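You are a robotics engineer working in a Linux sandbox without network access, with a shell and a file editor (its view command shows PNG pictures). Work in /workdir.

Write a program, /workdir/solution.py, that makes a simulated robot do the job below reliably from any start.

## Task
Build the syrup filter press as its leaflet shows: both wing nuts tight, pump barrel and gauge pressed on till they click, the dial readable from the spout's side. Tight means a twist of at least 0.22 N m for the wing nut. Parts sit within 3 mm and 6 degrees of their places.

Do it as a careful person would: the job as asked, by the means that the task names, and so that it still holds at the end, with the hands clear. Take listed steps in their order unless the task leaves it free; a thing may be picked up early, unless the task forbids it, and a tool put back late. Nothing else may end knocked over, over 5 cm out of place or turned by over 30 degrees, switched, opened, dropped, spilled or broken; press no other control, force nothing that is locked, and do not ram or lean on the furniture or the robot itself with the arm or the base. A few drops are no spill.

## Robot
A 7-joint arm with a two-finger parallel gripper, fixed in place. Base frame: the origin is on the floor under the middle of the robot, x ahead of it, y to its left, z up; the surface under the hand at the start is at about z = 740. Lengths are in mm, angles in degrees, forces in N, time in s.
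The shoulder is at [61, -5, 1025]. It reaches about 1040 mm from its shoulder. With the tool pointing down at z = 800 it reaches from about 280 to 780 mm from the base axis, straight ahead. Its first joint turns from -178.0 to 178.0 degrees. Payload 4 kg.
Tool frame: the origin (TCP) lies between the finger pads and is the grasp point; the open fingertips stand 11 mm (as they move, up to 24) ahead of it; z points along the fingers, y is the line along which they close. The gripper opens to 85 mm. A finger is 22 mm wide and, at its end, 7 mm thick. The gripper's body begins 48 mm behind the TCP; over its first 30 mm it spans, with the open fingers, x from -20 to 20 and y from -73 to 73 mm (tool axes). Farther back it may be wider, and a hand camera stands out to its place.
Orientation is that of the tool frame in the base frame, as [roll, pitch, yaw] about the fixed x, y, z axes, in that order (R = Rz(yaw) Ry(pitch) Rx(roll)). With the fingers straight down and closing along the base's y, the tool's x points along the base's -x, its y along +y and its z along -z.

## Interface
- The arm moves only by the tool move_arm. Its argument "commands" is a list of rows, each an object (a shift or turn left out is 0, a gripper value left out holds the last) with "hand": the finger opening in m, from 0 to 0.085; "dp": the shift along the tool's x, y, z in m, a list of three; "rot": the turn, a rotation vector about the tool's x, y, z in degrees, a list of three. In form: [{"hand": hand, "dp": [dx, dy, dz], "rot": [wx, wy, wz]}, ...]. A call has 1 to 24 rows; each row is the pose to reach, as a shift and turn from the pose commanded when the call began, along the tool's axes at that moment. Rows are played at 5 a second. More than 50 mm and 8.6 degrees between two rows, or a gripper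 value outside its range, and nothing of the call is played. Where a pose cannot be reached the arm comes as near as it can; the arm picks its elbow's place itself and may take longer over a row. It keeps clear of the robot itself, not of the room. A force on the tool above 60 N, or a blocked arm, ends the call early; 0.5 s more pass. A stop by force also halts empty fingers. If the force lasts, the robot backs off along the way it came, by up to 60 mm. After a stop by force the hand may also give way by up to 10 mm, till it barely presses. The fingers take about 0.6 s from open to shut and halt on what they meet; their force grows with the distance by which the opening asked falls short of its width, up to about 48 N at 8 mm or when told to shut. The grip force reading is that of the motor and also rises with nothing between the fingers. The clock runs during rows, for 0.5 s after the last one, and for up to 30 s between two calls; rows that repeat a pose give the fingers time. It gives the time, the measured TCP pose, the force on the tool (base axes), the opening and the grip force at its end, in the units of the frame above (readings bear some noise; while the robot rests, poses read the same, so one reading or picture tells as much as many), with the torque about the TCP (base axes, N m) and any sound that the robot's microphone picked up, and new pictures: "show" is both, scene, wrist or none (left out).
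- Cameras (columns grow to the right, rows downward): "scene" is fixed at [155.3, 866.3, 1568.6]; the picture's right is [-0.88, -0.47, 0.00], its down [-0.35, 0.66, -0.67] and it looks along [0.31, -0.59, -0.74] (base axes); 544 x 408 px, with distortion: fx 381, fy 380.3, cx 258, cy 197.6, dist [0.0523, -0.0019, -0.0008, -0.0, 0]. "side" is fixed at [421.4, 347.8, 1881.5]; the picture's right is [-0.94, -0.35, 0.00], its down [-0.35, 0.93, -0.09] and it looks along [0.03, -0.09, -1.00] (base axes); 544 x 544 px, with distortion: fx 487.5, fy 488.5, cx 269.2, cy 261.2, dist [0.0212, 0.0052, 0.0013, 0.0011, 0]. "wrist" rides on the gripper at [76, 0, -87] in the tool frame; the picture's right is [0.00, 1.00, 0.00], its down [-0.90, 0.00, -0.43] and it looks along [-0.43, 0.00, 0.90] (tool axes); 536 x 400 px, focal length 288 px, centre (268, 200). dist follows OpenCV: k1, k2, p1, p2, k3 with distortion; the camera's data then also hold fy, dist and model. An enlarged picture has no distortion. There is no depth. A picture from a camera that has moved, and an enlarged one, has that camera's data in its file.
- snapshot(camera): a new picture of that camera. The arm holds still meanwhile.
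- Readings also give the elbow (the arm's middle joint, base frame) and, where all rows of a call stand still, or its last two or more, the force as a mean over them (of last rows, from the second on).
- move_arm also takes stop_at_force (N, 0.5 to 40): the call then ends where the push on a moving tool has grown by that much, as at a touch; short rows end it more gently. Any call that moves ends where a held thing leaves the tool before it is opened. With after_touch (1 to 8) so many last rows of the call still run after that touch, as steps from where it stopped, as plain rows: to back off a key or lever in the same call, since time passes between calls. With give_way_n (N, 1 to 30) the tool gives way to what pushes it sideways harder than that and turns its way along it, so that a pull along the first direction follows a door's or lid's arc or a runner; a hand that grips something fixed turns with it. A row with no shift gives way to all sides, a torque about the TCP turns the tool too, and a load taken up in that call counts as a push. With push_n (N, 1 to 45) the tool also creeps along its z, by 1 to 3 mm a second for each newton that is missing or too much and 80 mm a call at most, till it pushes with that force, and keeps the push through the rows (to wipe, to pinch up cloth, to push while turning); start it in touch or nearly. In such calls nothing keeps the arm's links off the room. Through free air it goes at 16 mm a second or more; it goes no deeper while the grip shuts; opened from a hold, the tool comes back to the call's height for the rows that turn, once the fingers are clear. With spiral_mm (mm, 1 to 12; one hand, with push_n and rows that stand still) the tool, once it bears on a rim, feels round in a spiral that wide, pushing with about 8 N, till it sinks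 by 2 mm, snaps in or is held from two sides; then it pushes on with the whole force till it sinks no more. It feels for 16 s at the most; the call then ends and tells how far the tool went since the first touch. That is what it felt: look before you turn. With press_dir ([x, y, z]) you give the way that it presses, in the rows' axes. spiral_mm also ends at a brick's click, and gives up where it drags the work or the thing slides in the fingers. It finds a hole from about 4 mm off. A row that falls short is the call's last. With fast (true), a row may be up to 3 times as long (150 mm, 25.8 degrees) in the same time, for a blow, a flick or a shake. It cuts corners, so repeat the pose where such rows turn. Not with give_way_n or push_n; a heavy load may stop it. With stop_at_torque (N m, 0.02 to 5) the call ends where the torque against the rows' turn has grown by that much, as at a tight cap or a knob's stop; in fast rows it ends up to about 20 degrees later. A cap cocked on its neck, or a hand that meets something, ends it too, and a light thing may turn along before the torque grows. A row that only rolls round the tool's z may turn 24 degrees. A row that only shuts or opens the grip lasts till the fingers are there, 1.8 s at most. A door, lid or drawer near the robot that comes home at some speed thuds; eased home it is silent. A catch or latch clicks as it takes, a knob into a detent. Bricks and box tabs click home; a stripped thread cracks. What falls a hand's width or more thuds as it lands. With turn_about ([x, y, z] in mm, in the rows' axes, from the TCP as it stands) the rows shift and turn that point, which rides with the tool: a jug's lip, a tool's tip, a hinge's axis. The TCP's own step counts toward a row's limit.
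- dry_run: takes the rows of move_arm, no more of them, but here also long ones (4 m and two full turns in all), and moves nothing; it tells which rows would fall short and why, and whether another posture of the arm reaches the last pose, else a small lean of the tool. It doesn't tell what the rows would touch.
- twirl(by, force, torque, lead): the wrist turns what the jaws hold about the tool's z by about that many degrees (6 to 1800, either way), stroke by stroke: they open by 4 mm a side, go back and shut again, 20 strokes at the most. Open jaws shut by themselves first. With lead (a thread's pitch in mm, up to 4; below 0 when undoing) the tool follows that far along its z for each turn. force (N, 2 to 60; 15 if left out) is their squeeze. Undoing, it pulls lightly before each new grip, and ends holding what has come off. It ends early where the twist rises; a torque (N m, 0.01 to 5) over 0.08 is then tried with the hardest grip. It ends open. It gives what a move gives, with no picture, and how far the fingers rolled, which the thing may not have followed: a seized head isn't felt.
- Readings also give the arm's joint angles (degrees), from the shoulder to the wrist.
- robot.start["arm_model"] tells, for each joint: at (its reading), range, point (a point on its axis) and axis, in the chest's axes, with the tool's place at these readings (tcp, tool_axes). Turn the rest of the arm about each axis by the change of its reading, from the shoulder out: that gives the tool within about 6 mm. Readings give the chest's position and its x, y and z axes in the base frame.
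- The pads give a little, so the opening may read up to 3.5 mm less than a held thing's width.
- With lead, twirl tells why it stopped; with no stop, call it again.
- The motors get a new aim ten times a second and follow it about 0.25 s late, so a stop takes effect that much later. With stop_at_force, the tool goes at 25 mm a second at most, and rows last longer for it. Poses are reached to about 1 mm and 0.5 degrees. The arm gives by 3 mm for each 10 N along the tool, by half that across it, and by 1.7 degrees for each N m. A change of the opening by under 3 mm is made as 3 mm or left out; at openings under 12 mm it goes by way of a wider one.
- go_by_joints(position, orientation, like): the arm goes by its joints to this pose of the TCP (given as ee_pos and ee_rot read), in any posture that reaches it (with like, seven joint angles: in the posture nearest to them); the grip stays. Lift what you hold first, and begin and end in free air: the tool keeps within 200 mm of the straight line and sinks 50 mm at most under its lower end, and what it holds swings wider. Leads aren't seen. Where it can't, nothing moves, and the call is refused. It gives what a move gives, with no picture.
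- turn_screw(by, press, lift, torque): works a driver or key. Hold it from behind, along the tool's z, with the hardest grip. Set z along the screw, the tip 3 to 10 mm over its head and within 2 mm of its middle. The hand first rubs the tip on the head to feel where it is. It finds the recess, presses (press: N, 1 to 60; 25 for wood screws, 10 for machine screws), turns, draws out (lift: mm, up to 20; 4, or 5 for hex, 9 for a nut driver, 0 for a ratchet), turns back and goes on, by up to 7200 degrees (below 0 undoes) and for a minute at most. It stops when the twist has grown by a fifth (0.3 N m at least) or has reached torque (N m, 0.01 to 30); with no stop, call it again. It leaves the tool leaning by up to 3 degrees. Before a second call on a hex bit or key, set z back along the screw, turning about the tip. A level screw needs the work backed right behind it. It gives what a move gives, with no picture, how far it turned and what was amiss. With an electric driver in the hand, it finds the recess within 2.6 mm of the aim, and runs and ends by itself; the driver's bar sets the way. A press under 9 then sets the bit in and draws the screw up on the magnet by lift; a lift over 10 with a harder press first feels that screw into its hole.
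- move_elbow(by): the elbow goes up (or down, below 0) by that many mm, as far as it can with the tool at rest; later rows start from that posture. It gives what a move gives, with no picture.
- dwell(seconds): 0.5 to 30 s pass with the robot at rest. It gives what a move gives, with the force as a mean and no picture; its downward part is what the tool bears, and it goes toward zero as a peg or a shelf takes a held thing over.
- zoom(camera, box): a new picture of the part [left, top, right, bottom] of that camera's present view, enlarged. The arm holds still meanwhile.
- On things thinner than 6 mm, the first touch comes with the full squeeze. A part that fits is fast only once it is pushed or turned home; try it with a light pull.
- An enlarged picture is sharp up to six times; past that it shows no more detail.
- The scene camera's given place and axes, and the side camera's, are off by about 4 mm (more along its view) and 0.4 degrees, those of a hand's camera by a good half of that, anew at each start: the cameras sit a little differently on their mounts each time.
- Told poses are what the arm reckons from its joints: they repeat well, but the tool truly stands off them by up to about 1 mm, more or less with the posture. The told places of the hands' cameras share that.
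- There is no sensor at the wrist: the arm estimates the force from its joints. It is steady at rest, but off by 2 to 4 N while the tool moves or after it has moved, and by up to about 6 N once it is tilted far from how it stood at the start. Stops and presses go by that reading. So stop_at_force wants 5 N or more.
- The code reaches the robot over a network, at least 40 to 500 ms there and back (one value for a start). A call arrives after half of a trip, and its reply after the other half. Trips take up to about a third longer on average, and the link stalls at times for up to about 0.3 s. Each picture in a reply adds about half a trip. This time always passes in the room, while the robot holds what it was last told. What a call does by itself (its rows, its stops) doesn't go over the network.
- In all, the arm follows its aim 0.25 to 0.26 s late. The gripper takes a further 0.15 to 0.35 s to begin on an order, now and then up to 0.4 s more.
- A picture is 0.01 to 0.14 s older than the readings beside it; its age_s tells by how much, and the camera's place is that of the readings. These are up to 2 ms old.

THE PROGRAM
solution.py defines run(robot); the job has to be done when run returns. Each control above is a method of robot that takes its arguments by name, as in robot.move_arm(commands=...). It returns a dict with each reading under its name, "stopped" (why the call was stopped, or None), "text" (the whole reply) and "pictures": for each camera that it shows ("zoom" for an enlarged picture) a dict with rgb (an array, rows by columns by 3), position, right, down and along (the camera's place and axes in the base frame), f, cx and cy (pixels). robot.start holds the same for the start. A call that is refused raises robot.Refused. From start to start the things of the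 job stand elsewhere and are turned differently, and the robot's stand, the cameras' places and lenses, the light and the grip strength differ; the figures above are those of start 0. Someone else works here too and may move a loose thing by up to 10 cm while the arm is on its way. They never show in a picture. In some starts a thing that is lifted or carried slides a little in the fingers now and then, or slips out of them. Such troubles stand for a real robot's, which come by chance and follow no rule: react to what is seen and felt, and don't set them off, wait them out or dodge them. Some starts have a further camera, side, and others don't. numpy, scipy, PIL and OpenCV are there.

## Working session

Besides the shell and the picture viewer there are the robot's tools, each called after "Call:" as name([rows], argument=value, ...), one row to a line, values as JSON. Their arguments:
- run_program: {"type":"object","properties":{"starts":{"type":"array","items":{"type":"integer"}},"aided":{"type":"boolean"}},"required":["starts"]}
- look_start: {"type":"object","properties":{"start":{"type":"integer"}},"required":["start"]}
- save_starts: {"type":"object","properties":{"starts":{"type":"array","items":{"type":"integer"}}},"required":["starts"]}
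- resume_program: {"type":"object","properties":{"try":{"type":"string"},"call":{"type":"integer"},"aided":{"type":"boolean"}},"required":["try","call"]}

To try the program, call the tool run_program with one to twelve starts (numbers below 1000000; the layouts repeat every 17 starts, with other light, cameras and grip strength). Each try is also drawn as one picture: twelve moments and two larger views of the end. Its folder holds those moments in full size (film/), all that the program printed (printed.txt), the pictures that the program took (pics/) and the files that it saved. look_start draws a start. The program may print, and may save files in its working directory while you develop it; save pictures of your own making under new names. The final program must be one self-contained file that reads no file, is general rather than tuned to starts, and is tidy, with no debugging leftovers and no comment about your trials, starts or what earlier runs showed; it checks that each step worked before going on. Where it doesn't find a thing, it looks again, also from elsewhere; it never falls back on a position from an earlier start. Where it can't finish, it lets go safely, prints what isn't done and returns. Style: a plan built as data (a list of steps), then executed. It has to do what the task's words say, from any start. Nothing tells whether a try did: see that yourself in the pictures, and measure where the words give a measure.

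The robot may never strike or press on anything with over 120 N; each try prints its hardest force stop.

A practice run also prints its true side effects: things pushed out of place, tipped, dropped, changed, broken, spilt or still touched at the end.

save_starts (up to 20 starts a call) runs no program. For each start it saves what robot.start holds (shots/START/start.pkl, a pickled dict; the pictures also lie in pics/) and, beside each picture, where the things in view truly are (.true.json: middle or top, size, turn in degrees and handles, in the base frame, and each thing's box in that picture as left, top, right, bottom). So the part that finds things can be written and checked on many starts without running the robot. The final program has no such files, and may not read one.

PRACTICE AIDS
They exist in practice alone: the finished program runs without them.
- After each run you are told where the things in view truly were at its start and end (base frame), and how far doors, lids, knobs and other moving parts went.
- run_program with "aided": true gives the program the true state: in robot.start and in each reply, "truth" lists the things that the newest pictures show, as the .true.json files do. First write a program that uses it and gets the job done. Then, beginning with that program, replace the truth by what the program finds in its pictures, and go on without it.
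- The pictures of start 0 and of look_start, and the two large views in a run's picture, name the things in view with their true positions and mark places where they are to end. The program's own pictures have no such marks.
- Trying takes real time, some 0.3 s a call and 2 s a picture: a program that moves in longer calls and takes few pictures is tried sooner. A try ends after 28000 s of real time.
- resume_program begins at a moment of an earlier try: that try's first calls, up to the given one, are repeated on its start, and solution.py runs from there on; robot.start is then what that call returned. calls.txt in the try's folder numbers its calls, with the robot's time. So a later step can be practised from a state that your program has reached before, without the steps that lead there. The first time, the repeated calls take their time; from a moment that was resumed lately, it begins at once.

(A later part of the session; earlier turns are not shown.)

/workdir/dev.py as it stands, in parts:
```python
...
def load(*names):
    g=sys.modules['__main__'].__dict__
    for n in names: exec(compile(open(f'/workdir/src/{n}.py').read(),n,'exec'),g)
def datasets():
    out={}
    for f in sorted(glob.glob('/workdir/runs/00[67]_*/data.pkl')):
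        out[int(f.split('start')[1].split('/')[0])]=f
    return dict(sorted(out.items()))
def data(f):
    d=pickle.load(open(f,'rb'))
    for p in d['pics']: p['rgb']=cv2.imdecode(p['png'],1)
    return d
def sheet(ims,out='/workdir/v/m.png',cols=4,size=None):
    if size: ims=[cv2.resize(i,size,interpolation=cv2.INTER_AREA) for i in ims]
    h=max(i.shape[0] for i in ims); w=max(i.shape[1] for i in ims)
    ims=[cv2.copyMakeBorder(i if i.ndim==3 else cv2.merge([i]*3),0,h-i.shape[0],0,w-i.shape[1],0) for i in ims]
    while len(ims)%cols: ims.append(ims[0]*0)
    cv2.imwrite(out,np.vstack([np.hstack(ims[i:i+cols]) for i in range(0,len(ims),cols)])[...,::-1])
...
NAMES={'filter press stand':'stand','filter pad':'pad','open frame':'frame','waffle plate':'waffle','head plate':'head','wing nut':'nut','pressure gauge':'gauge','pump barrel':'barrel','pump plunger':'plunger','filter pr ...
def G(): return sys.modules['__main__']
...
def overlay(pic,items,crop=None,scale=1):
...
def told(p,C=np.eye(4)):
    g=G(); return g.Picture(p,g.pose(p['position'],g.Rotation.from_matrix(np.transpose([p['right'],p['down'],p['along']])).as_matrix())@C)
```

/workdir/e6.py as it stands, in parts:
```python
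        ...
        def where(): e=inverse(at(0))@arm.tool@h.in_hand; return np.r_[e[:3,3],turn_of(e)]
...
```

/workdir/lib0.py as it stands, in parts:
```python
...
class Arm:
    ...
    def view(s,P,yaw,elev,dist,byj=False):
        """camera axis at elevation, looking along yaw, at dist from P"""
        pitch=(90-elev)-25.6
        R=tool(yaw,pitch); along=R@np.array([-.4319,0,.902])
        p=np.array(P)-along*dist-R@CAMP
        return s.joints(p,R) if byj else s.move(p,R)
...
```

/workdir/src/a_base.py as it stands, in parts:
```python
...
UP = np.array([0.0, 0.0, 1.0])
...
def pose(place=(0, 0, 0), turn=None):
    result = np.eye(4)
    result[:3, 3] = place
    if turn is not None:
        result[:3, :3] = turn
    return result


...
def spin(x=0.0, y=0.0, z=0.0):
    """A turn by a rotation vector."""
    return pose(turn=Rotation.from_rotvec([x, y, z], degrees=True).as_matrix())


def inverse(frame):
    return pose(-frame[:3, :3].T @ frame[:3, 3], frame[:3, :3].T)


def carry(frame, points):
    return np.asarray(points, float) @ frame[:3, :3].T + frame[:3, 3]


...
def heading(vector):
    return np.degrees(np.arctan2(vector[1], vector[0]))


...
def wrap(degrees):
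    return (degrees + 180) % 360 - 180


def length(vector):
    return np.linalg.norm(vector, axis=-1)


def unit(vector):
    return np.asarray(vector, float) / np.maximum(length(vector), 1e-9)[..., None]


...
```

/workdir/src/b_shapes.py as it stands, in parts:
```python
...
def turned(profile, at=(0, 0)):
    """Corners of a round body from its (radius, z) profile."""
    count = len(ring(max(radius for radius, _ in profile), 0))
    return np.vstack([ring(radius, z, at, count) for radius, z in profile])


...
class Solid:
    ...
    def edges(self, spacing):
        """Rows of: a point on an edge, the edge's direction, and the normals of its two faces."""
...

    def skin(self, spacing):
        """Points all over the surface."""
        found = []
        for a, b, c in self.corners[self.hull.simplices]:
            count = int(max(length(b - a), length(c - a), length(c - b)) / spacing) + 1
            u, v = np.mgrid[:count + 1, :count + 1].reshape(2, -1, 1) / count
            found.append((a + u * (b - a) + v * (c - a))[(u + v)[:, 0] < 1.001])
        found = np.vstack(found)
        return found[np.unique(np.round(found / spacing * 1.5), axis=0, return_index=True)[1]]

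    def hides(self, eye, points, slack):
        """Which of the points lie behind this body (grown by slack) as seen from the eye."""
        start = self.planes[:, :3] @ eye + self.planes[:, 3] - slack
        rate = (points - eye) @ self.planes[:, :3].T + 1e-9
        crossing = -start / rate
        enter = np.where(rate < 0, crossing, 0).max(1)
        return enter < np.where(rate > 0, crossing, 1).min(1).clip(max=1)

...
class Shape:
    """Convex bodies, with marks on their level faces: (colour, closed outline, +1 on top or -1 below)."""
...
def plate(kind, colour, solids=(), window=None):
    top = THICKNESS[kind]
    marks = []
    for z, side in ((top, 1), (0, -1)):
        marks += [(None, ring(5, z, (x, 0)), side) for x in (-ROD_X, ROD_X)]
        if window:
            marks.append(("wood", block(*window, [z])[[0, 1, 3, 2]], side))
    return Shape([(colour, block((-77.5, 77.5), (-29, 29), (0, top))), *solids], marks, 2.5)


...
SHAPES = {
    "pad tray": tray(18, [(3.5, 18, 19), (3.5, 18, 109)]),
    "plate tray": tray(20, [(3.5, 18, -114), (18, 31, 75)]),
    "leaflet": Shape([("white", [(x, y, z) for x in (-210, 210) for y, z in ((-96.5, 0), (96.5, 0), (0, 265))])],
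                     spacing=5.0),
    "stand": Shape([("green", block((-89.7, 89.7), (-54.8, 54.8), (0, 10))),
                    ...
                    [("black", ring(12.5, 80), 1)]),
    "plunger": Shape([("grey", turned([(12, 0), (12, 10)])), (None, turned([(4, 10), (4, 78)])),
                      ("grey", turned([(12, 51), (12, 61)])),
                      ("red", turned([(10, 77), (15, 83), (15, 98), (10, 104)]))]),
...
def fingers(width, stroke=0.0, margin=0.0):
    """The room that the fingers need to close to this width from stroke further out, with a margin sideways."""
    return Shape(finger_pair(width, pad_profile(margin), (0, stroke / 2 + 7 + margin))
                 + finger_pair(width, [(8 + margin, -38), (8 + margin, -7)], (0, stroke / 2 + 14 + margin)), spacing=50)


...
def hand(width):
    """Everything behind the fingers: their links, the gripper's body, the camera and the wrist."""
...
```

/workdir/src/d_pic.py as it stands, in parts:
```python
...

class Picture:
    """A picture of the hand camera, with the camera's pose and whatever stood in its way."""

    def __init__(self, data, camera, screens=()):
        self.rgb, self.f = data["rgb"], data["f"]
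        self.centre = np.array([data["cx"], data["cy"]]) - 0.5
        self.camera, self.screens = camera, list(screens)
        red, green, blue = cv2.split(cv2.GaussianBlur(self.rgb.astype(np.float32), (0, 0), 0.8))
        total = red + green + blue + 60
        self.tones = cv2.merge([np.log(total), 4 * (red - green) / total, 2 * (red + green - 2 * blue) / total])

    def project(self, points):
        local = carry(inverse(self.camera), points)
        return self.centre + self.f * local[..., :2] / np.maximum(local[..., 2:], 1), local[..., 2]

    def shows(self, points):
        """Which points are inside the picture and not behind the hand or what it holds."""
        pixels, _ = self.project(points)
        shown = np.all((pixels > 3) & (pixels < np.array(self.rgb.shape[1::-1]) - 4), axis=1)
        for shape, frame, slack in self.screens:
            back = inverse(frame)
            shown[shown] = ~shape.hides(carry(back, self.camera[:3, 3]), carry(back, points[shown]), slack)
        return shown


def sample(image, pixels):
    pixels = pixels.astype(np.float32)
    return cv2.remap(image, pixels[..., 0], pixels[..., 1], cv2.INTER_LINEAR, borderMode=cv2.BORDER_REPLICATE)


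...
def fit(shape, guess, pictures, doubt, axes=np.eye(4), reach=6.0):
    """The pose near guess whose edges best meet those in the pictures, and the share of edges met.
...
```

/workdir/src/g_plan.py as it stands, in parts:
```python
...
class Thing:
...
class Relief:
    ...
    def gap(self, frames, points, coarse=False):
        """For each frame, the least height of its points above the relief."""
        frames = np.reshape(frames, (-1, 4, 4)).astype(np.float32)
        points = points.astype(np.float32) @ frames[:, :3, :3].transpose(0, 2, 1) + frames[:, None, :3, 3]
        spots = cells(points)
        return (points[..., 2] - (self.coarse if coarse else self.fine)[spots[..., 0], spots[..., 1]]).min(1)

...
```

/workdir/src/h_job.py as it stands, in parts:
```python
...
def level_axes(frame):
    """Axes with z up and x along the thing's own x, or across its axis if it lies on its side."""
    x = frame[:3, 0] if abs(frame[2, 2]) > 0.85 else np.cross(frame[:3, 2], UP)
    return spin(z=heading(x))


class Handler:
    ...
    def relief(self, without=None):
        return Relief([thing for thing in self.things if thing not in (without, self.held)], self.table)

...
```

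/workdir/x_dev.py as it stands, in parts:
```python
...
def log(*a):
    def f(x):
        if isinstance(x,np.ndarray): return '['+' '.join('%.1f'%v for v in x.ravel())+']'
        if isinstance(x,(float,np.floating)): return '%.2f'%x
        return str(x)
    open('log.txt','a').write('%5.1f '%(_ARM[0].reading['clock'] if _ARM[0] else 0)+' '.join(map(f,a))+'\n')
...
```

View /workdir/v/m.png

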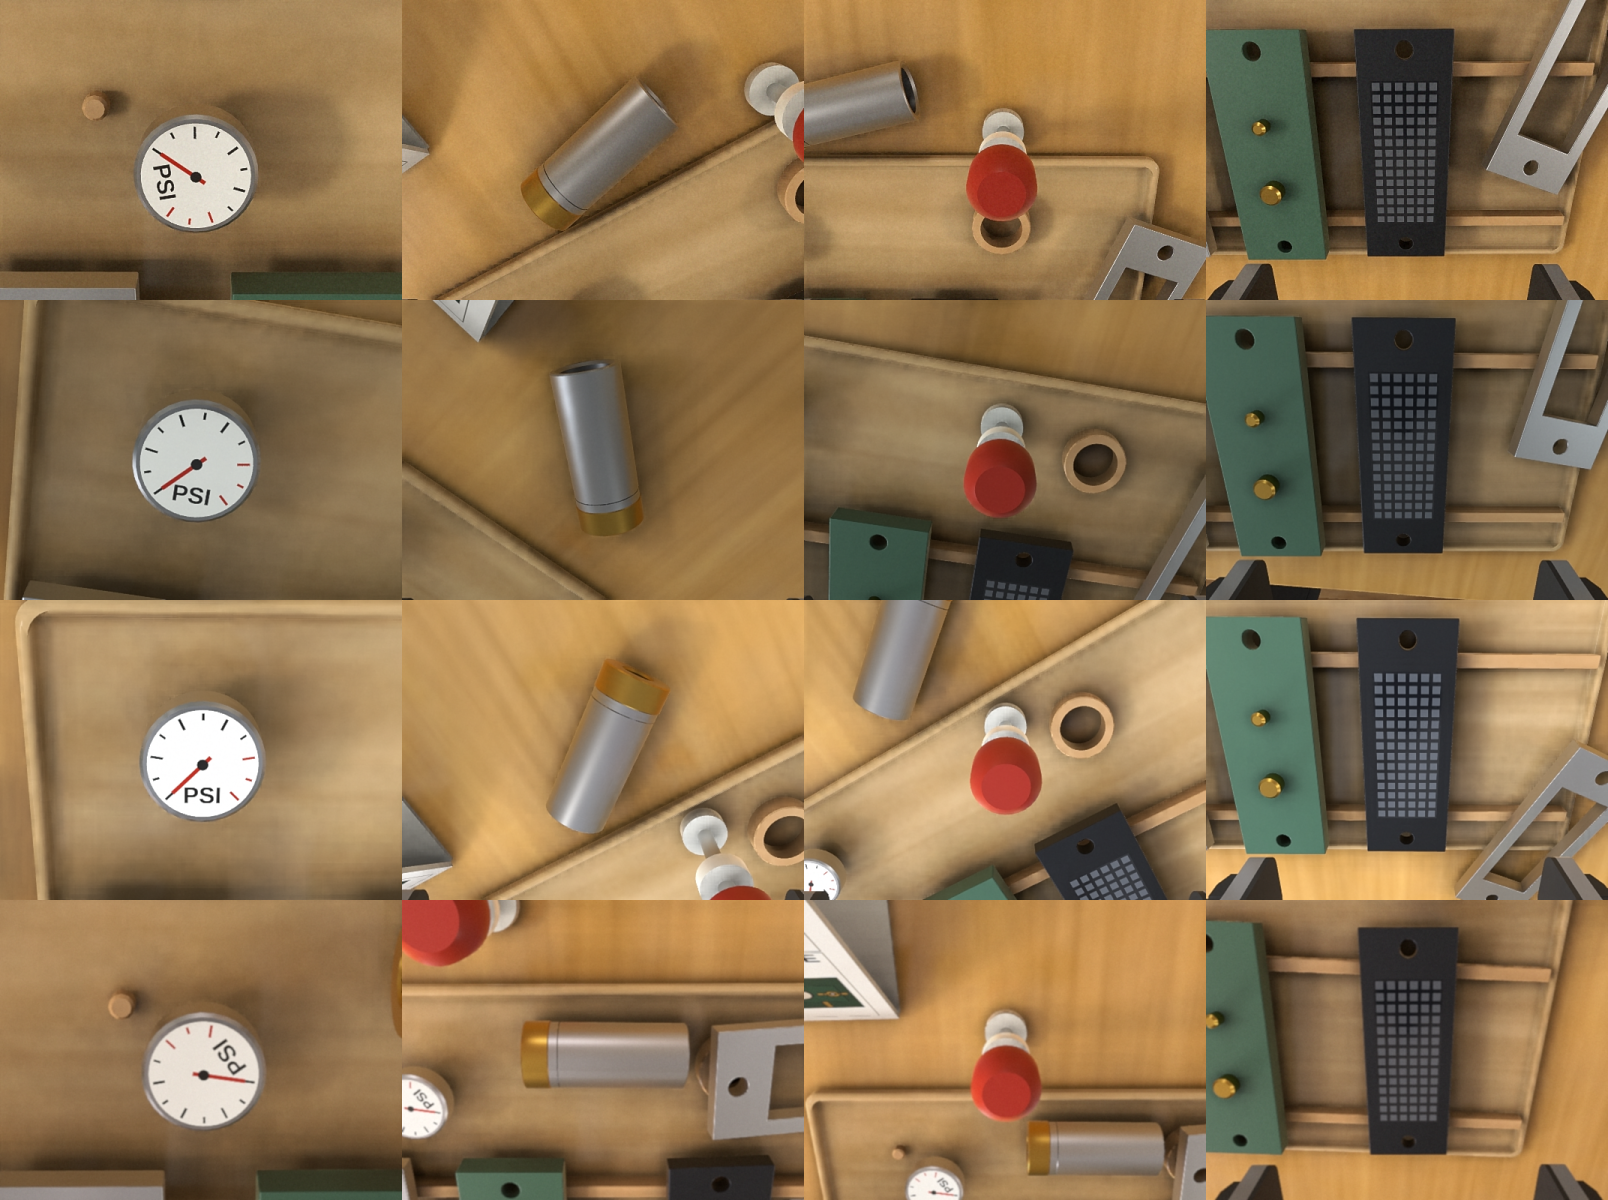

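```bash
cd /workdir && python3 - <<'EOF'
import re
s=open('src/b_shapes.py').read()
s=s.replace('''    def skin(self, spacing):
        """Points all over the surface."""''','''    @cache
    def skin(self, spacing):
        """Points all over the surface."""''')
s=s.replace('''    def hides(self, eye, points, slack):
        """Which of the points lie behind this body''','''    def scatter(self, count):
        """Evenly scattered points on the surface, and their normals."""
        a, b, c = self.corners[self.hull.simplices.T]
        areas = np.cumsum(length(np.cross(b - a, c - a)))
        faces = np.searchsorted(areas, (np.arange(count) + 0.5) / count * areas[-1])
        u, v = (np.arange(count) * np.array([[0.7549], [0.5698]]) % 1)[..., None]
        points = a[faces] + np.sqrt(u) * ((1 - v) * (b - a)[faces] + v * (c - a)[faces])
        return points, self.hull.equations[faces, :3]

    def hides(self, eye, points, slack):
        """Which of the points lie behind this body''')
s=s.replace('''    def hides(self, eye, points, slack):
        return np.any(''','''    @cache
    def patches(self):
        """For each colour: points on the faces of that colour, and their normals scaled by the area around them."""
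        found, total = {}, sum(solid.hull.area for solid in self.solids)
        for solid in self.solids:
            count = int(60 + 500 * solid.hull.area / total)
            points, normals = solid.scatter(count)
            colours = np.full(count, solid.colour)
            for colour, outline, side in self.marks:
                rim = ConvexHull(outline[:, :2]).equations
                inside = (points[:, :2] @ rim[:, :2].T + rim[:, 2]).max(1) < 0
                colours = np.where(inside & (np.abs(points[:, 2] - outline[0, 2]) < 0.01), colour, colours)
            for point, normal, colour in zip(points, normals, colours):
                if colour and not self.hides(point + 0.6 * normal, point[None] + 0.5 * normal, 0)[0]:
                    found.setdefault(str(colour), []).append([point, normal * solid.hull.area / count])
        return {colour: np.array(rows).transpose(1, 0, 2) for colour, rows in found.items()}

    def hides(self, eye, points, slack):
        return np.any(''')
s=s.replace('marks.append(("wood", block','marks.append((None, block')
s=s.replace('"leaflet": Shape([("white",','"leaflet": Shape([("paper",')
s=s.replace('''"plunger": Shape([("grey", turned([(12, 0), (12, 10)])), (None, turned([(4, 10), (4, 78)])),
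                      ("grey", turned''','''"plunger": Shape([("paper", turned([(12, 0), (12, 10)])), (None, turned([(4, 10), (4, 78)])),
                      ("paper", turned''').replace('("paper", turned','("pale", turned')
open('src/b_shapes.py','w').write(s)

s=open('src/d_pic.py').read()
s=s.replace('''class Picture:''','''# Each colour's range of: brightness, red against green, and blue against green; as logarithms, beside the table's.
COLOURS = {"white": ((0.2, -0.38, 0.32), (2.0, -0.12, 0.68)), "paper": ((-0.3, -0.38, 0.3), (2.0, -0.12, 0.68)),
           "pale": ((-0.3, -0.38, 0.25), (2.0, -0.1, 0.68)), "grey": ((-0.8, -0.38, 0.28), (0.85, -0.1, 0.68)),
           "black": ((-3.0, -0.42, 0.3), (0.0, -0.1, 0.75)), "green": ((-2.0, -0.78, 0.15), (0.8, -0.42, 0.5)),
           "red": ((-3.0, 0.4, -0.1), (0.5, 3.0, 0.8)), "brass": ((-2.0, -0.15, -3.0), (1.0, 0.3, -0.15)),
           "wood": ((-1.0, -0.17, 0.09), (0.8, 0.0, 0.29))}
NEUTRAL = {"white", "pale", "grey", "black"}


class Picture:''')
s=s.replace('''2 * (red + green - 2 * blue) / total])
''','''2 * (red + green - 2 * blue) / total])
        self.hues = np.log(cv2.merge([green + 6, (red + 6) / (green + 6), (blue + 6) / (green + 6)]))
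''')
s=s.replace('''    def shows(self, points):''','''    def ground(self, pixels, level):
        """Where the lines of sight through the pixels meet this level."""
        rays = np.c_[(pixels - self.centre) / self.f, np.ones(len(pixels))] @ self.camera[:3, :3].T
        return self.camera[:3, 3] + rays * (level - self.camera[2, 3]) / np.minimum(rays[:, 2:], -0.05)

    def coloured(self, colour):
        return cv2.inRange(self.hues, *COLOURS[colour]) > 0

    def covered(self, bodies):
        """A mask of the pixels that these (solid, frame) pairs cover."""
        mask = np.zeros(self.rgb.shape[:2], np.uint8)
        for solid, frame in bodies:
            pixels, depth = self.project(carry(frame, np.vstack([solid.corners, solid.skin(20)])))
            if (depth > 10).any():
                cv2.fillConvexPoly(mask, cv2.convexHull(np.rint(pixels[depth > 10]).astype(np.int32)), 1)
        return mask

    def evidence(self, colour):
        """1 where the picture has the colour, -1 where it has not, and 0 where a known thing may account for it."""
        mimics = {None, "paper", colour} | (NEUTRAL if colour in NEUTRAL else set())
        known = self.covered([(solid, frame) for shape, frame, _ in self.screens
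                              for solid in getattr(shape, "solids", [shape]) if solid.colour in mimics])
        result = (2 * self.coloured(colour) - 1).astype(np.float32) * (1 - cv2.dilate(known, np.ones((7, 7))))
        result[[0, -1]] = result[:, [0, -1]] = 0
        return result

    def shows(self, points):''')
open('src/d_pic.py','w').write(s)
EOF
cat > src/e_find.py <<'EOF'


# ---------------------------------------------------------------- finding a thing in pictures

UPRIGHT, LYING, OVERTURNED = np.eye(4), spin(x=90), spin(x=180)
LEANING = [spin(y=30), spin(y=-30), spin(x=40), spin(x=-40)]
ATTITUDES = {"pad": [UPRIGHT, *LEANING[::2]], "frame": [UPRIGHT, *LEANING[::2]], "waffle": [UPRIGHT, *LEANING[::2]],
             "head": [UPRIGHT, OVERTURNED, LYING, *LEANING], "nut": [UPRIGHT, LYING, OVERTURNED, spin(y=53)],
             "gauge": [UPRIGHT, LYING, OVERTURNED, spin(x=56)], "barrel": [UPRIGHT, LYING, OVERTURNED],
             "plunger": [UPRIGHT, LYING]}


def table_hue(pictures):
    """The colour of the table top, which is the yellowest large surface in view."""
    hues = np.vstack([picture.hues[::4, ::4].reshape(-1, 3) for picture in pictures])
    return np.median(hues[(hues[:, 2] < -0.36) & (hues[:, 1] < 0.4)], axis=0)


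def level_axes(frame):
    """Axes with z up and x along the thing's own x, or across its axis if it lies on its side."""
    x = frame[:3, 0] if abs(frame[2, 2]) > 0.85 else np.cross(frame[:3, 2], UP)
    return spin(z=heading(x))


def agreement(shape, frame, pictures):
    """How well the colours in the pictures fit the shape at this pose (0 to 1), and the share of it that shows."""
    shares, weights, shown_area, whole_area = [], [], 0.0, 1e-9
    for colour, (points, normals) in shape.patches().items():
        met = seen = whole = 1e-9
        for picture in pictures:
            eye = carry(inverse(frame), picture.camera[:3, 3])
            areas = np.maximum(0, (normals * unit(eye - points)).sum(1)) * ~shape.hides(eye, points, -0.15)
            whole, spots = max(whole, areas.sum()), carry(frame, points)
            areas *= picture.shows(spots)
            met += areas @ sample(picture.coloured(colour).astype(np.float32), picture.project(spots)[0][None])[0]
            seen += areas.sum()
        shares.append(met / seen)
        weights.append(np.sqrt(min(seen, whole)))
        shown_area, whole_area = shown_area + min(seen, whole), whole_area + whole
    return np.average(shares, weights=weights), shown_area / whole_area


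class Search:
    """Looks for one kind of thing: first by its colours, then by its edges."""

    def __init__(self, kind, pictures, relief, table):
        self.kind, self.shape, self.pictures, self.relief, self.table = kind, SHAPES[kind], pictures, relief, table
        self.evidence = [{colour: picture.evidence(colour) for colour in self.shape.patches()} for picture in pictures]
        self.random = np.random.default_rng(0)

    def near(self, place):
        """The pictures, with their evidence, that may show a thing at this place."""
        for picture, evidence in zip(self.pictures, self.evidence):
            pixel, depth = picture.project(place)
            if np.all(np.abs(pixel - picture.centre) < picture.centre + picture.f * self.shape.radius / max(depth, 50)):
                yield picture, evidence

    def seeds(self, allowed):
        """Places where the thing's colours show in a patch of about the right size."""
        found = []
        for picture, evidence in zip(self.pictures, self.evidence):
            scale = ((picture.camera[2, 3] - self.table) / picture.f) ** 2
            for colour, (_, normals) in self.shape.patches().items():
                mask = cv2.morphologyEx((evidence[colour] > 0).astype(np.uint8), cv2.MORPH_OPEN, np.ones((2, 2)))
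                _, _, stats, middles = cv2.connectedComponentsWithStats(mask)
                sizes = stats[1:, cv2.CC_STAT_AREA] * scale / (length(normals).sum() / 4)
                found += [(abs(np.log(size)), *place) for size, place in zip(sizes, picture.ground(middles[1:], self.table + 20))
                          if 0.12 < size < 8 and allowed(place)]
        seeds = []
        for _, *place in sorted(found):
            if all(length(seed - place) > 0.4 * self.shape.radius for seed in seeds):
                seeds.append(np.array(place))
        return seeds[:14]

    def explained(self, frames, views):
        """For each pose, the area that shows in the right colour, less the area that does not."""
        total = np.zeros(len(frames))
        for picture, evidence in views:
            local = (inverse(picture.camera) @ frames).astype(np.float32)
            turns = local[:, :3, :3].transpose(0, 2, 1)
            for colour, (points, normals) in self.shape.patches().items():
                spots = points.astype(np.float32) @ turns + local[:, None, :3, 3]
                areas = np.maximum(0, -np.einsum("nij,nij->ni", normals.astype(np.float32) @ turns, unit(spots)))
                pixels = picture.centre + picture.f * spots[..., :2] / np.maximum(spots[..., 2:], 1)
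                total += (areas * sample(evidence[colour], pixels)).sum(1)
        return total / max(1, len(views))

    def rough(self, seed, attitude, views):
        """The best pose near the seed in this attitude, by colours alone, and the area that it explains."""
        shape, random = self.shape, self.random
        centred = attitude @ pose(-shape.middle)
        height = self.table + 6 * (self.kind in ATTITUDES) - carry(centred, shape.corners)[:, 2].min()
        best = np.array([[*views[0][0].ground(views[0][0].project(seed[None])[0], height)[0, :2], 0.0]])
        for count, stray, turn in ((240, 0.3, 360), (120, 0.2, 20), (120, 0.1, 10), (80, 0.05, 5), (80, 0.03, 3)):
            trials = best[random.integers(len(best), size=count)]
            trials = np.vstack([best, trials + random.normal(size=(count, 3)) * [*[stray * shape.radius] * 2, turn]])
            frames = np.tile(np.eye(4), (len(trials), 1, 1))
            frames[:, :3, :3] = Rotation.from_euler("z", trials[:, 2:], degrees=True).as_matrix()
            frames[:, :3, 3] = np.c_[trials[:, :2], np.full(len(trials), height)]
            areas = self.explained(frames @ centred, views)
            order = np.argsort(-areas)
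            best = trials[order[:count // 16]]
        return frames[order[0]] @ centred, areas[order[0]]

    def spill(self, frame, views):
        """The share of a band around the thing's outline that has its colours too."""
        met = whole = 1e-9
        for picture, evidence in views:
            inside = picture.covered([(solid, frame) for solid in self.shape.solids])
            band = cv2.dilate(inside, np.ones((17, 17))) > cv2.dilate(inside, np.ones((7, 7)))
            met += np.any([values[band] > 0 for values in evidence.values()], axis=0).sum()
            whole += band.sum()
        return met / whole

    def settled(self, frame, eye):
        """The pose moved along the line of sight till it rests on what is under it."""
        sight = carry(frame, self.shape.middle) - eye
        for _ in range(2):
            frame = pose(-sight / sight[2] * self.relief.gap(frame, self.shape.skin(4))[0]) @ frame
        return frame

    def sharpened(self, frame, pictures):
        """The pose fitted to the edges, and how well edges and colours then agree."""
        shape, loose = self.shape, self.kind in ATTITUDES
        stray = np.clip(shape.radius / 15, 2, 8)
        doubt = [stray, stray, 8, 8, 8, 6] if loose else [stray, stray, 0.5, 0.1, 0.1, 3]
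        frame, quality = fit(shape, frame, pictures, doubt, level_axes(frame), reach=2.5 * stray)
        choices = [frame, frame @ spin(z=180)] if self.kind in ("stand", "head", "pad tray", "plate tray") else [frame]
        best = (0.0, frame)
        for frame in choices:
            frame, quality = fit(shape, frame, pictures, np.divide(doubt, 2), level_axes(frame), reach=stray)
            colours, shown = agreement(shape, frame, pictures)
            best = max(best, (quality * colours * min(1, 2.5 * shown), frame), key=lambda pair: pair[0])
        return best

    def best(self, allowed):
        """The merit and the pose of the best match at a place that is allowed."""
        guesses = []
        for seed in self.seeds(allowed):
            views = list(self.near(seed))
            for attitude in ATTITUDES.get(self.kind, [UPRIGHT]):
                frame, area = self.rough(seed, attitude, views)
                guesses.append((area * (1 - self.spill(frame, views)) ** 2, frame, [picture for picture, _ in views]))
        guesses.sort(key=lambda guess: -guess[0])
        self.results = results = [self.sharpened(frame, pictures) for area, frame, pictures in guesses[:8] if area > 0.25 * guesses[0][0]]
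        return max(results, key=lambda pair: pair[0], default=(0.0, None))
EOF
cat > t_find.py <<'EOF'
from dev import *
load('a_base','b_shapes','c_kin','d_pic','e_find','g_plan')
D=datasets(); cal=pickle.load(open('cal.pkl','rb'))
NM=dict(NAMES); NM.update({'press plate tray':'plate tray','filter pad tray':'pad tray'})
def survey(st):
    d=data(D[st]); pics=[]
    for p in d['pics']:
        if p['tag']=='survey':
            q=told(p,cal.get(st,np.eye(4))); q.own=[(fingers(85),p['tool'],1.0),*[(s,p['tool'],2.0) for s in hand(85).solids[:3]]]; pics.append(q)
    hue=table_hue(pics)
    for p in pics: p.hues-=hue
    return d,pics,hue
ORDER=['stand','pad','pad','pad','pad','leaflet','head','waffle','frame','frame','plunger','barrel','gauge','nut','nut','pad tray','plate tray']
if __name__=='__main__':
  for st in map(int,sys.argv[1:]):
    d,pics,hue=survey(st); things=[]; out='%d %s'%(st,hue); T0=time.time()
    for k in ORDER:
        t0=time.time()
        for p in pics: p.screens=p.own+[(t.shape,t.frame,.8) for t in things if 'tray' not in t.kind]
        S=Search(k,pics,None,740.); m,F=S.best(lambda P:200<length(P[:2]-[60,0])<1050)
        if F is None: out+='\n  %s NONE'%k; continue
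        t=Thing(k,F); things.append(t)
        tr=[u for u in d['truth'] if NM[u['name']]==k]
        other=max([0]+[mm for mm,FF in S.results if length(carry(FF,t.shape.middle)-t.middle)>t.shape.radius])
        if not tr: out+='\n  %s m%.2f (no truth) %s'%(k,m,t.middle); continue
        u=min(tr,key=lambda u:length(u['centre']-t.middle))
        out+='\n  %-10s m%.2f o%.2f d%s yaw %.0f tilt %.0f/%d  %.1fs'%(k,m,other,(t.middle-u['centre']).round(1),wrap(heading(F[:3,0])-u['yaw']),t.tilt,u['tilt'],time.time()-t0)
    print(out,'\n total %.0f'%(time.time()-T0))
EOF
OMP_NUM_THREADS=1 python3 t_find.py 5 & OMP_NUM_THREADS=1 python3 t_find.py 7; wait
```

```text
7 [ 4.57  0.26 -0.45]
  stand      m0.63 o0.00 d[-3.  -1.   0.1] yaw 0 tilt 0/0  5.4s
  pad        m0.84 o0.84 d[-0.7 -2.2  1.2] yaw -0 tilt 4/0  4.0s
  pad        m0.84 o0.70 d[-1.6 -1.4  4. ] yaw 180 tilt 2/0  3.9s
  pad        m0.82 o0.71 d[-1.9 -0.8  3.9] yaw 180 tilt 3/0  4.4s
  pad        m0.72 o0.10 d[-1.6 -1.1  1.8] yaw -180 tilt 15/0  3.4s
  leaflet    m0.45 o0.38 d[  282.5 -1285.2    -0.5] yaw 89 tilt 0/0  1.1s
  head       m0.00 o0.00 d[-248.2  693.8  -12. ] yaw 134 tilt 179/0  7.7s
  waffle     m0.80 o0.00 d[ -6.7   0.1 -11.8] yaw 0 tilt 8/0  2.9s
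  frame      m0.65 o0.30 d[-2.8 -1.4 -4.8] yaw 180 tilt 2/10  3.7s
  frame      m0.46 o0.35 d[ -81.  -842.3    5. ] yaw 5 tilt 38/10  3.1s
  plunger    m0.52 o0.15 d[-2.9 -1.2  1. ] yaw -5 tilt 0/0  3.5s
  barrel     m0.54 o0.47 d[-2.4 -0.9  0.4] yaw 0 tilt 91/90  3.2s
  gauge      m0.69 o0.25 d[-2.8 -2.6  7.2] yaw -180 tilt 11/0  2.2s
  nut        m0.62 o0.47 d[-1.1 -1.7 -4.8] yaw 0 tilt 87/90  4.5s
  nut        m0.48 o0.20 d[-0.2 -0.8 -0.7] yaw -4 tilt 88/92  4.4s
  pad tray   m0.23 o0.06 d[ 393.9 -438.7   -0.6] yaw 6 tilt 0/0  5.8s
  plate tray m0.24 o0.04 d[ 1.  -1.9  5.7] yaw -0 tilt 0/0  6.1s 
 total 69
5 [ 4.88  0.24 -0.47]
  stand      m0.60 o0.18 d[ 0.4 -0.8 -0.4] yaw -1 tilt 0/0  4.9s
  pad        m0.85 o0.82 d[2.6 0.9 3.1] yaw 0 tilt 4/0  3.9s
  pad        m0.82 o0.70 d[2.1 0.9 5.7] yaw -180 tilt 1/0  4.3s
  pad        m0.70 o0.59 d[1.4 2.3 4.5] yaw -180 tilt 5/0  3.9s
  pad        m0.59 o0.29 d[ 1.1  0.6 -0.7] yaw -179 tilt 3/0  3.5s
  leaflet    m0.30 o0.00 d[  199.1 -1290.9    -0.5] yaw 98 tilt 0/0  0.3s
  head       m0.70 o0.22 d[ -3.6  -0.3 -15.4] yaw -180 tilt 173/0  10.4s
  waffle     m0.84 o0.27 d[-1.9 -1.8 -7.5] yaw -0 tilt 3/0  4.3s
  frame      m0.64 o0.31 d[-2.3 -1.3  3. ] yaw 180 tilt 15/16  3.5s
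  frame      m0.41 o0.34 d[-26.8 422.2 -15.3] yaw 86 tilt 7/0  2.8s
  plunger    m0.48 o0.15 d[-2.4 -3.5  8.8] yaw 35 tilt 1/0  2.6s
  barrel     m0.91 o0.65 d[-337.9 -841.7   -0.2] yaw -175 tilt 93/90  2.4s
  gauge      m0.49 o0.35 d[-1.6 -1.4  1.4] yaw 142 tilt 1/0  2.3s
  nut        m0.54 o0.29 d[ 3.6  2.4 -6.2] yaw -1 tilt 90/90  3.2s
  nut        m0.29 o0.11 d[ 323.4 -312.7    6.3] yaw -93 tilt 47/0  4.1s
  pad tray   m0.40 o0.31 d[ 2.5 -1.7 -0.4] yaw 0 tilt 0/0  9.7s
  plate tray m0.32 o0.31 d[-382.3  395.8    4.9] yaw -1 tilt 0/0  10.0s 
 total 76
```

```bash
cd /workdir && cat >> dev.py <<'EOF'
def draw_all(pics,things,cols=5,size=(400,298),out='/workdir/v/m.png'):
    g=G(); ims=[]
    for p in pics:
        sc=p.screens; p.screens=[]; im=overlay(p,[(t.shape,t.frame,(255,0,255) if 'tray' in t.kind else (0,0,255) if t.kind=='leaflet' else (255,0,0)) for t in things]); p.screens=sc
        for t in things:
            px,z=p.project(t.middle)
            if z>0 and np.abs(px).max()<1000: cv2.putText(im,t.kind,(int(px[0])-20,int(px[1])),0,.6,(0,255,255),2)
        ims.append(im)
    sheet(ims,cols=cols,size=size,out=out)
EOF
cat > t_cls.py <<'EOF'
from t_find import *
import __main__; __main__.__dict__.update(sys.modules['t_find'].__dict__) if 0 else None
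EOF
python3 - <<'EOF'
s=open('/workdir/t_find.py').read()
s=s.replace("    print(out,","""    if len(sys.argv)==2:
        draw_all(pics[0::2]+pics[1::2],things)
        PAL={'wood':(200,150,120),'grey':(120,120,120),'black':(0,0,160),'white':(255,255,255),'green':(0,200,0),'red':(255,0,0),'brass':(255,255,0)}
        ims=[]
        for p in pics[0::2]+pics[1::2]:
            im=p.rgb*0
            for c,v in PAL.items(): im[p.coloured(c)]=v
            ims.append(im)
        sheet(ims,cols=5,size=(400,298),out='v/m2.png'); cv2.imwrite('v/m.png',np.vstack([cv2.imread('v/m.png'),cv2.imread('v/m2.png')]))
    print(out,""")
open('/workdir/t_find.py','w').write(s)
EOF
rm t_cls.py; OMP_NUM_THREADS=1 python3 -m cProfile -s tottime t_find.py 7 | tail -n +20 | head -22
```

```text
    21970    0.014    0.000    0.113    0.000 a_base:62(length)
     2688    0.011    0.000    0.015    0.000 _function_base_impl.py:5289(delete)
       41    0.011    0.000    0.017    0.000 b_shapes:28(__init__)
    64/26    0.011    0.000    0.253    0.010 {built-in method _imp.exec_dynamic}
95938/94623    0.010    0.000    0.011    0.000 {built-in method builtins.len}
  697/111    0.008    0.000    0.021    0.000 _parser.py:511(_parse)
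  594/556    0.007    0.000    0.032    0.000 {built-in method builtins.__build_class__}
      239    0.007    0.000    0.007    0.000 {built-in method builtins.eval}
    75508    0.007    0.000    0.007    0.000 fromnumeric.py:3523(ndim)
    75508    0.007    0.000    0.007    0.000 fromnumeric.py:3519(_ndim_dispatcher)
       12    0.006    0.001    0.565    0.047 b_shapes:83(__init__)
   1105/6    0.006    0.000    0.413    0.069 <frozen importlib._bootstrap>:480(_call_with_frames_removed)
 1285/111    0.006    0.000    0.014    0.000 _compiler.py:37(_compile)
      718    0.006    0.000    0.006    0.000 {built-in method _io.open_code}
    40891    0.006    0.000    0.006    0.000 {built-in method numpy.asarray}
     2039    0.005    0.000    0.005    0.000 {built-in method posix.stat}
        1    0.005    0.005    0.005    0.005 argparse.py:155(HelpFormatter)
      846    0.005    0.000    0.020    0.000 <frozen importlib._bootstrap_external>:1621(find_spec)
      124    0.004    0.000    0.008    0.000 inspect.py:900(cleandoc)
     1854    0.004    0.000    0.011    0.000 _docscrape.py:67(read_to_condition)
     1408    0.004    0.000    0.009    0.000 _docscrape.py:168(_is_at_section)
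    21970    0.004    0.000    0.004    0.000 {method 'conj' of 'numpy.ndarray' objects}
```

```bash
cd /workdir && cat > prof.py <<'EOF'
import sys,cProfile,pstats
sys.argv=sys.argv[1:]
_p=cProfile.Profile(); _p.enable()
exec(compile(open(sys.argv[0]).read(),sys.argv[0],'exec'))
_p.disable()
import io; _s=io.StringIO(); pstats.Stats(_p,stream=_s).sort_stats('cumtime').print_stats(22); print('\n'.join(l[:130] for l in _s.getvalue().split('\n')[6:]))
EOF
OMP_NUM_THREADS=1 python3 prof.py t_find.py 7 | tail -n 26
```

```text
 total 70
    392/1    0.004    0.000   70.730   70.730 {built-in method builtins.exec}
        1    0.035    0.035   70.730   70.730 t_find.py:1(<module>)
       17    0.009    0.001   68.077    4.005 e_find:136(best)
      644    0.547    0.001   39.435    0.061 e_find:88(rough)
     3220   16.309    0.005   38.375    0.012 e_find:75(explained)
      103    0.011    0.000   27.324    0.265 e_find:122(sharpened)
      223    3.296    0.015   26.260    0.118 d_pic:107(fit)
   356061   17.999    0.000   17.999    0.000 {method 'reduce' of 'numpy.ufunc' objects}
    40754    2.950    0.000   13.866    0.000 a_base:66(unit)
     2214    0.695    0.000   11.993    0.005 d_pic:77(search_lines)
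    66525    0.089    0.000   11.065    0.000 a_base:62(length)
     2538    3.290    0.001    9.861    0.004 d_pic:98(nearest_peaks)
   107449    0.049    0.000    6.149    0.000 {method 'max' of 'numpy.ndarray' objects}
   102293    2.723    0.000    5.493    0.000 b_shapes:63(hides)
    34622    0.096    0.000    5.462    0.000 b_shapes:117(hides)
    23498    0.055    0.000    5.264    0.000 d_pic:66(sample)
    23498    4.879    0.000    4.879    0.000 {remap}
    15134    4.265    0.000    4.265    0.000 {built-in method numpy._core._multiarray_umath.c_einsum}
     2794    0.268    0.000    4.152    0.001 d_pic:56(shows)
```

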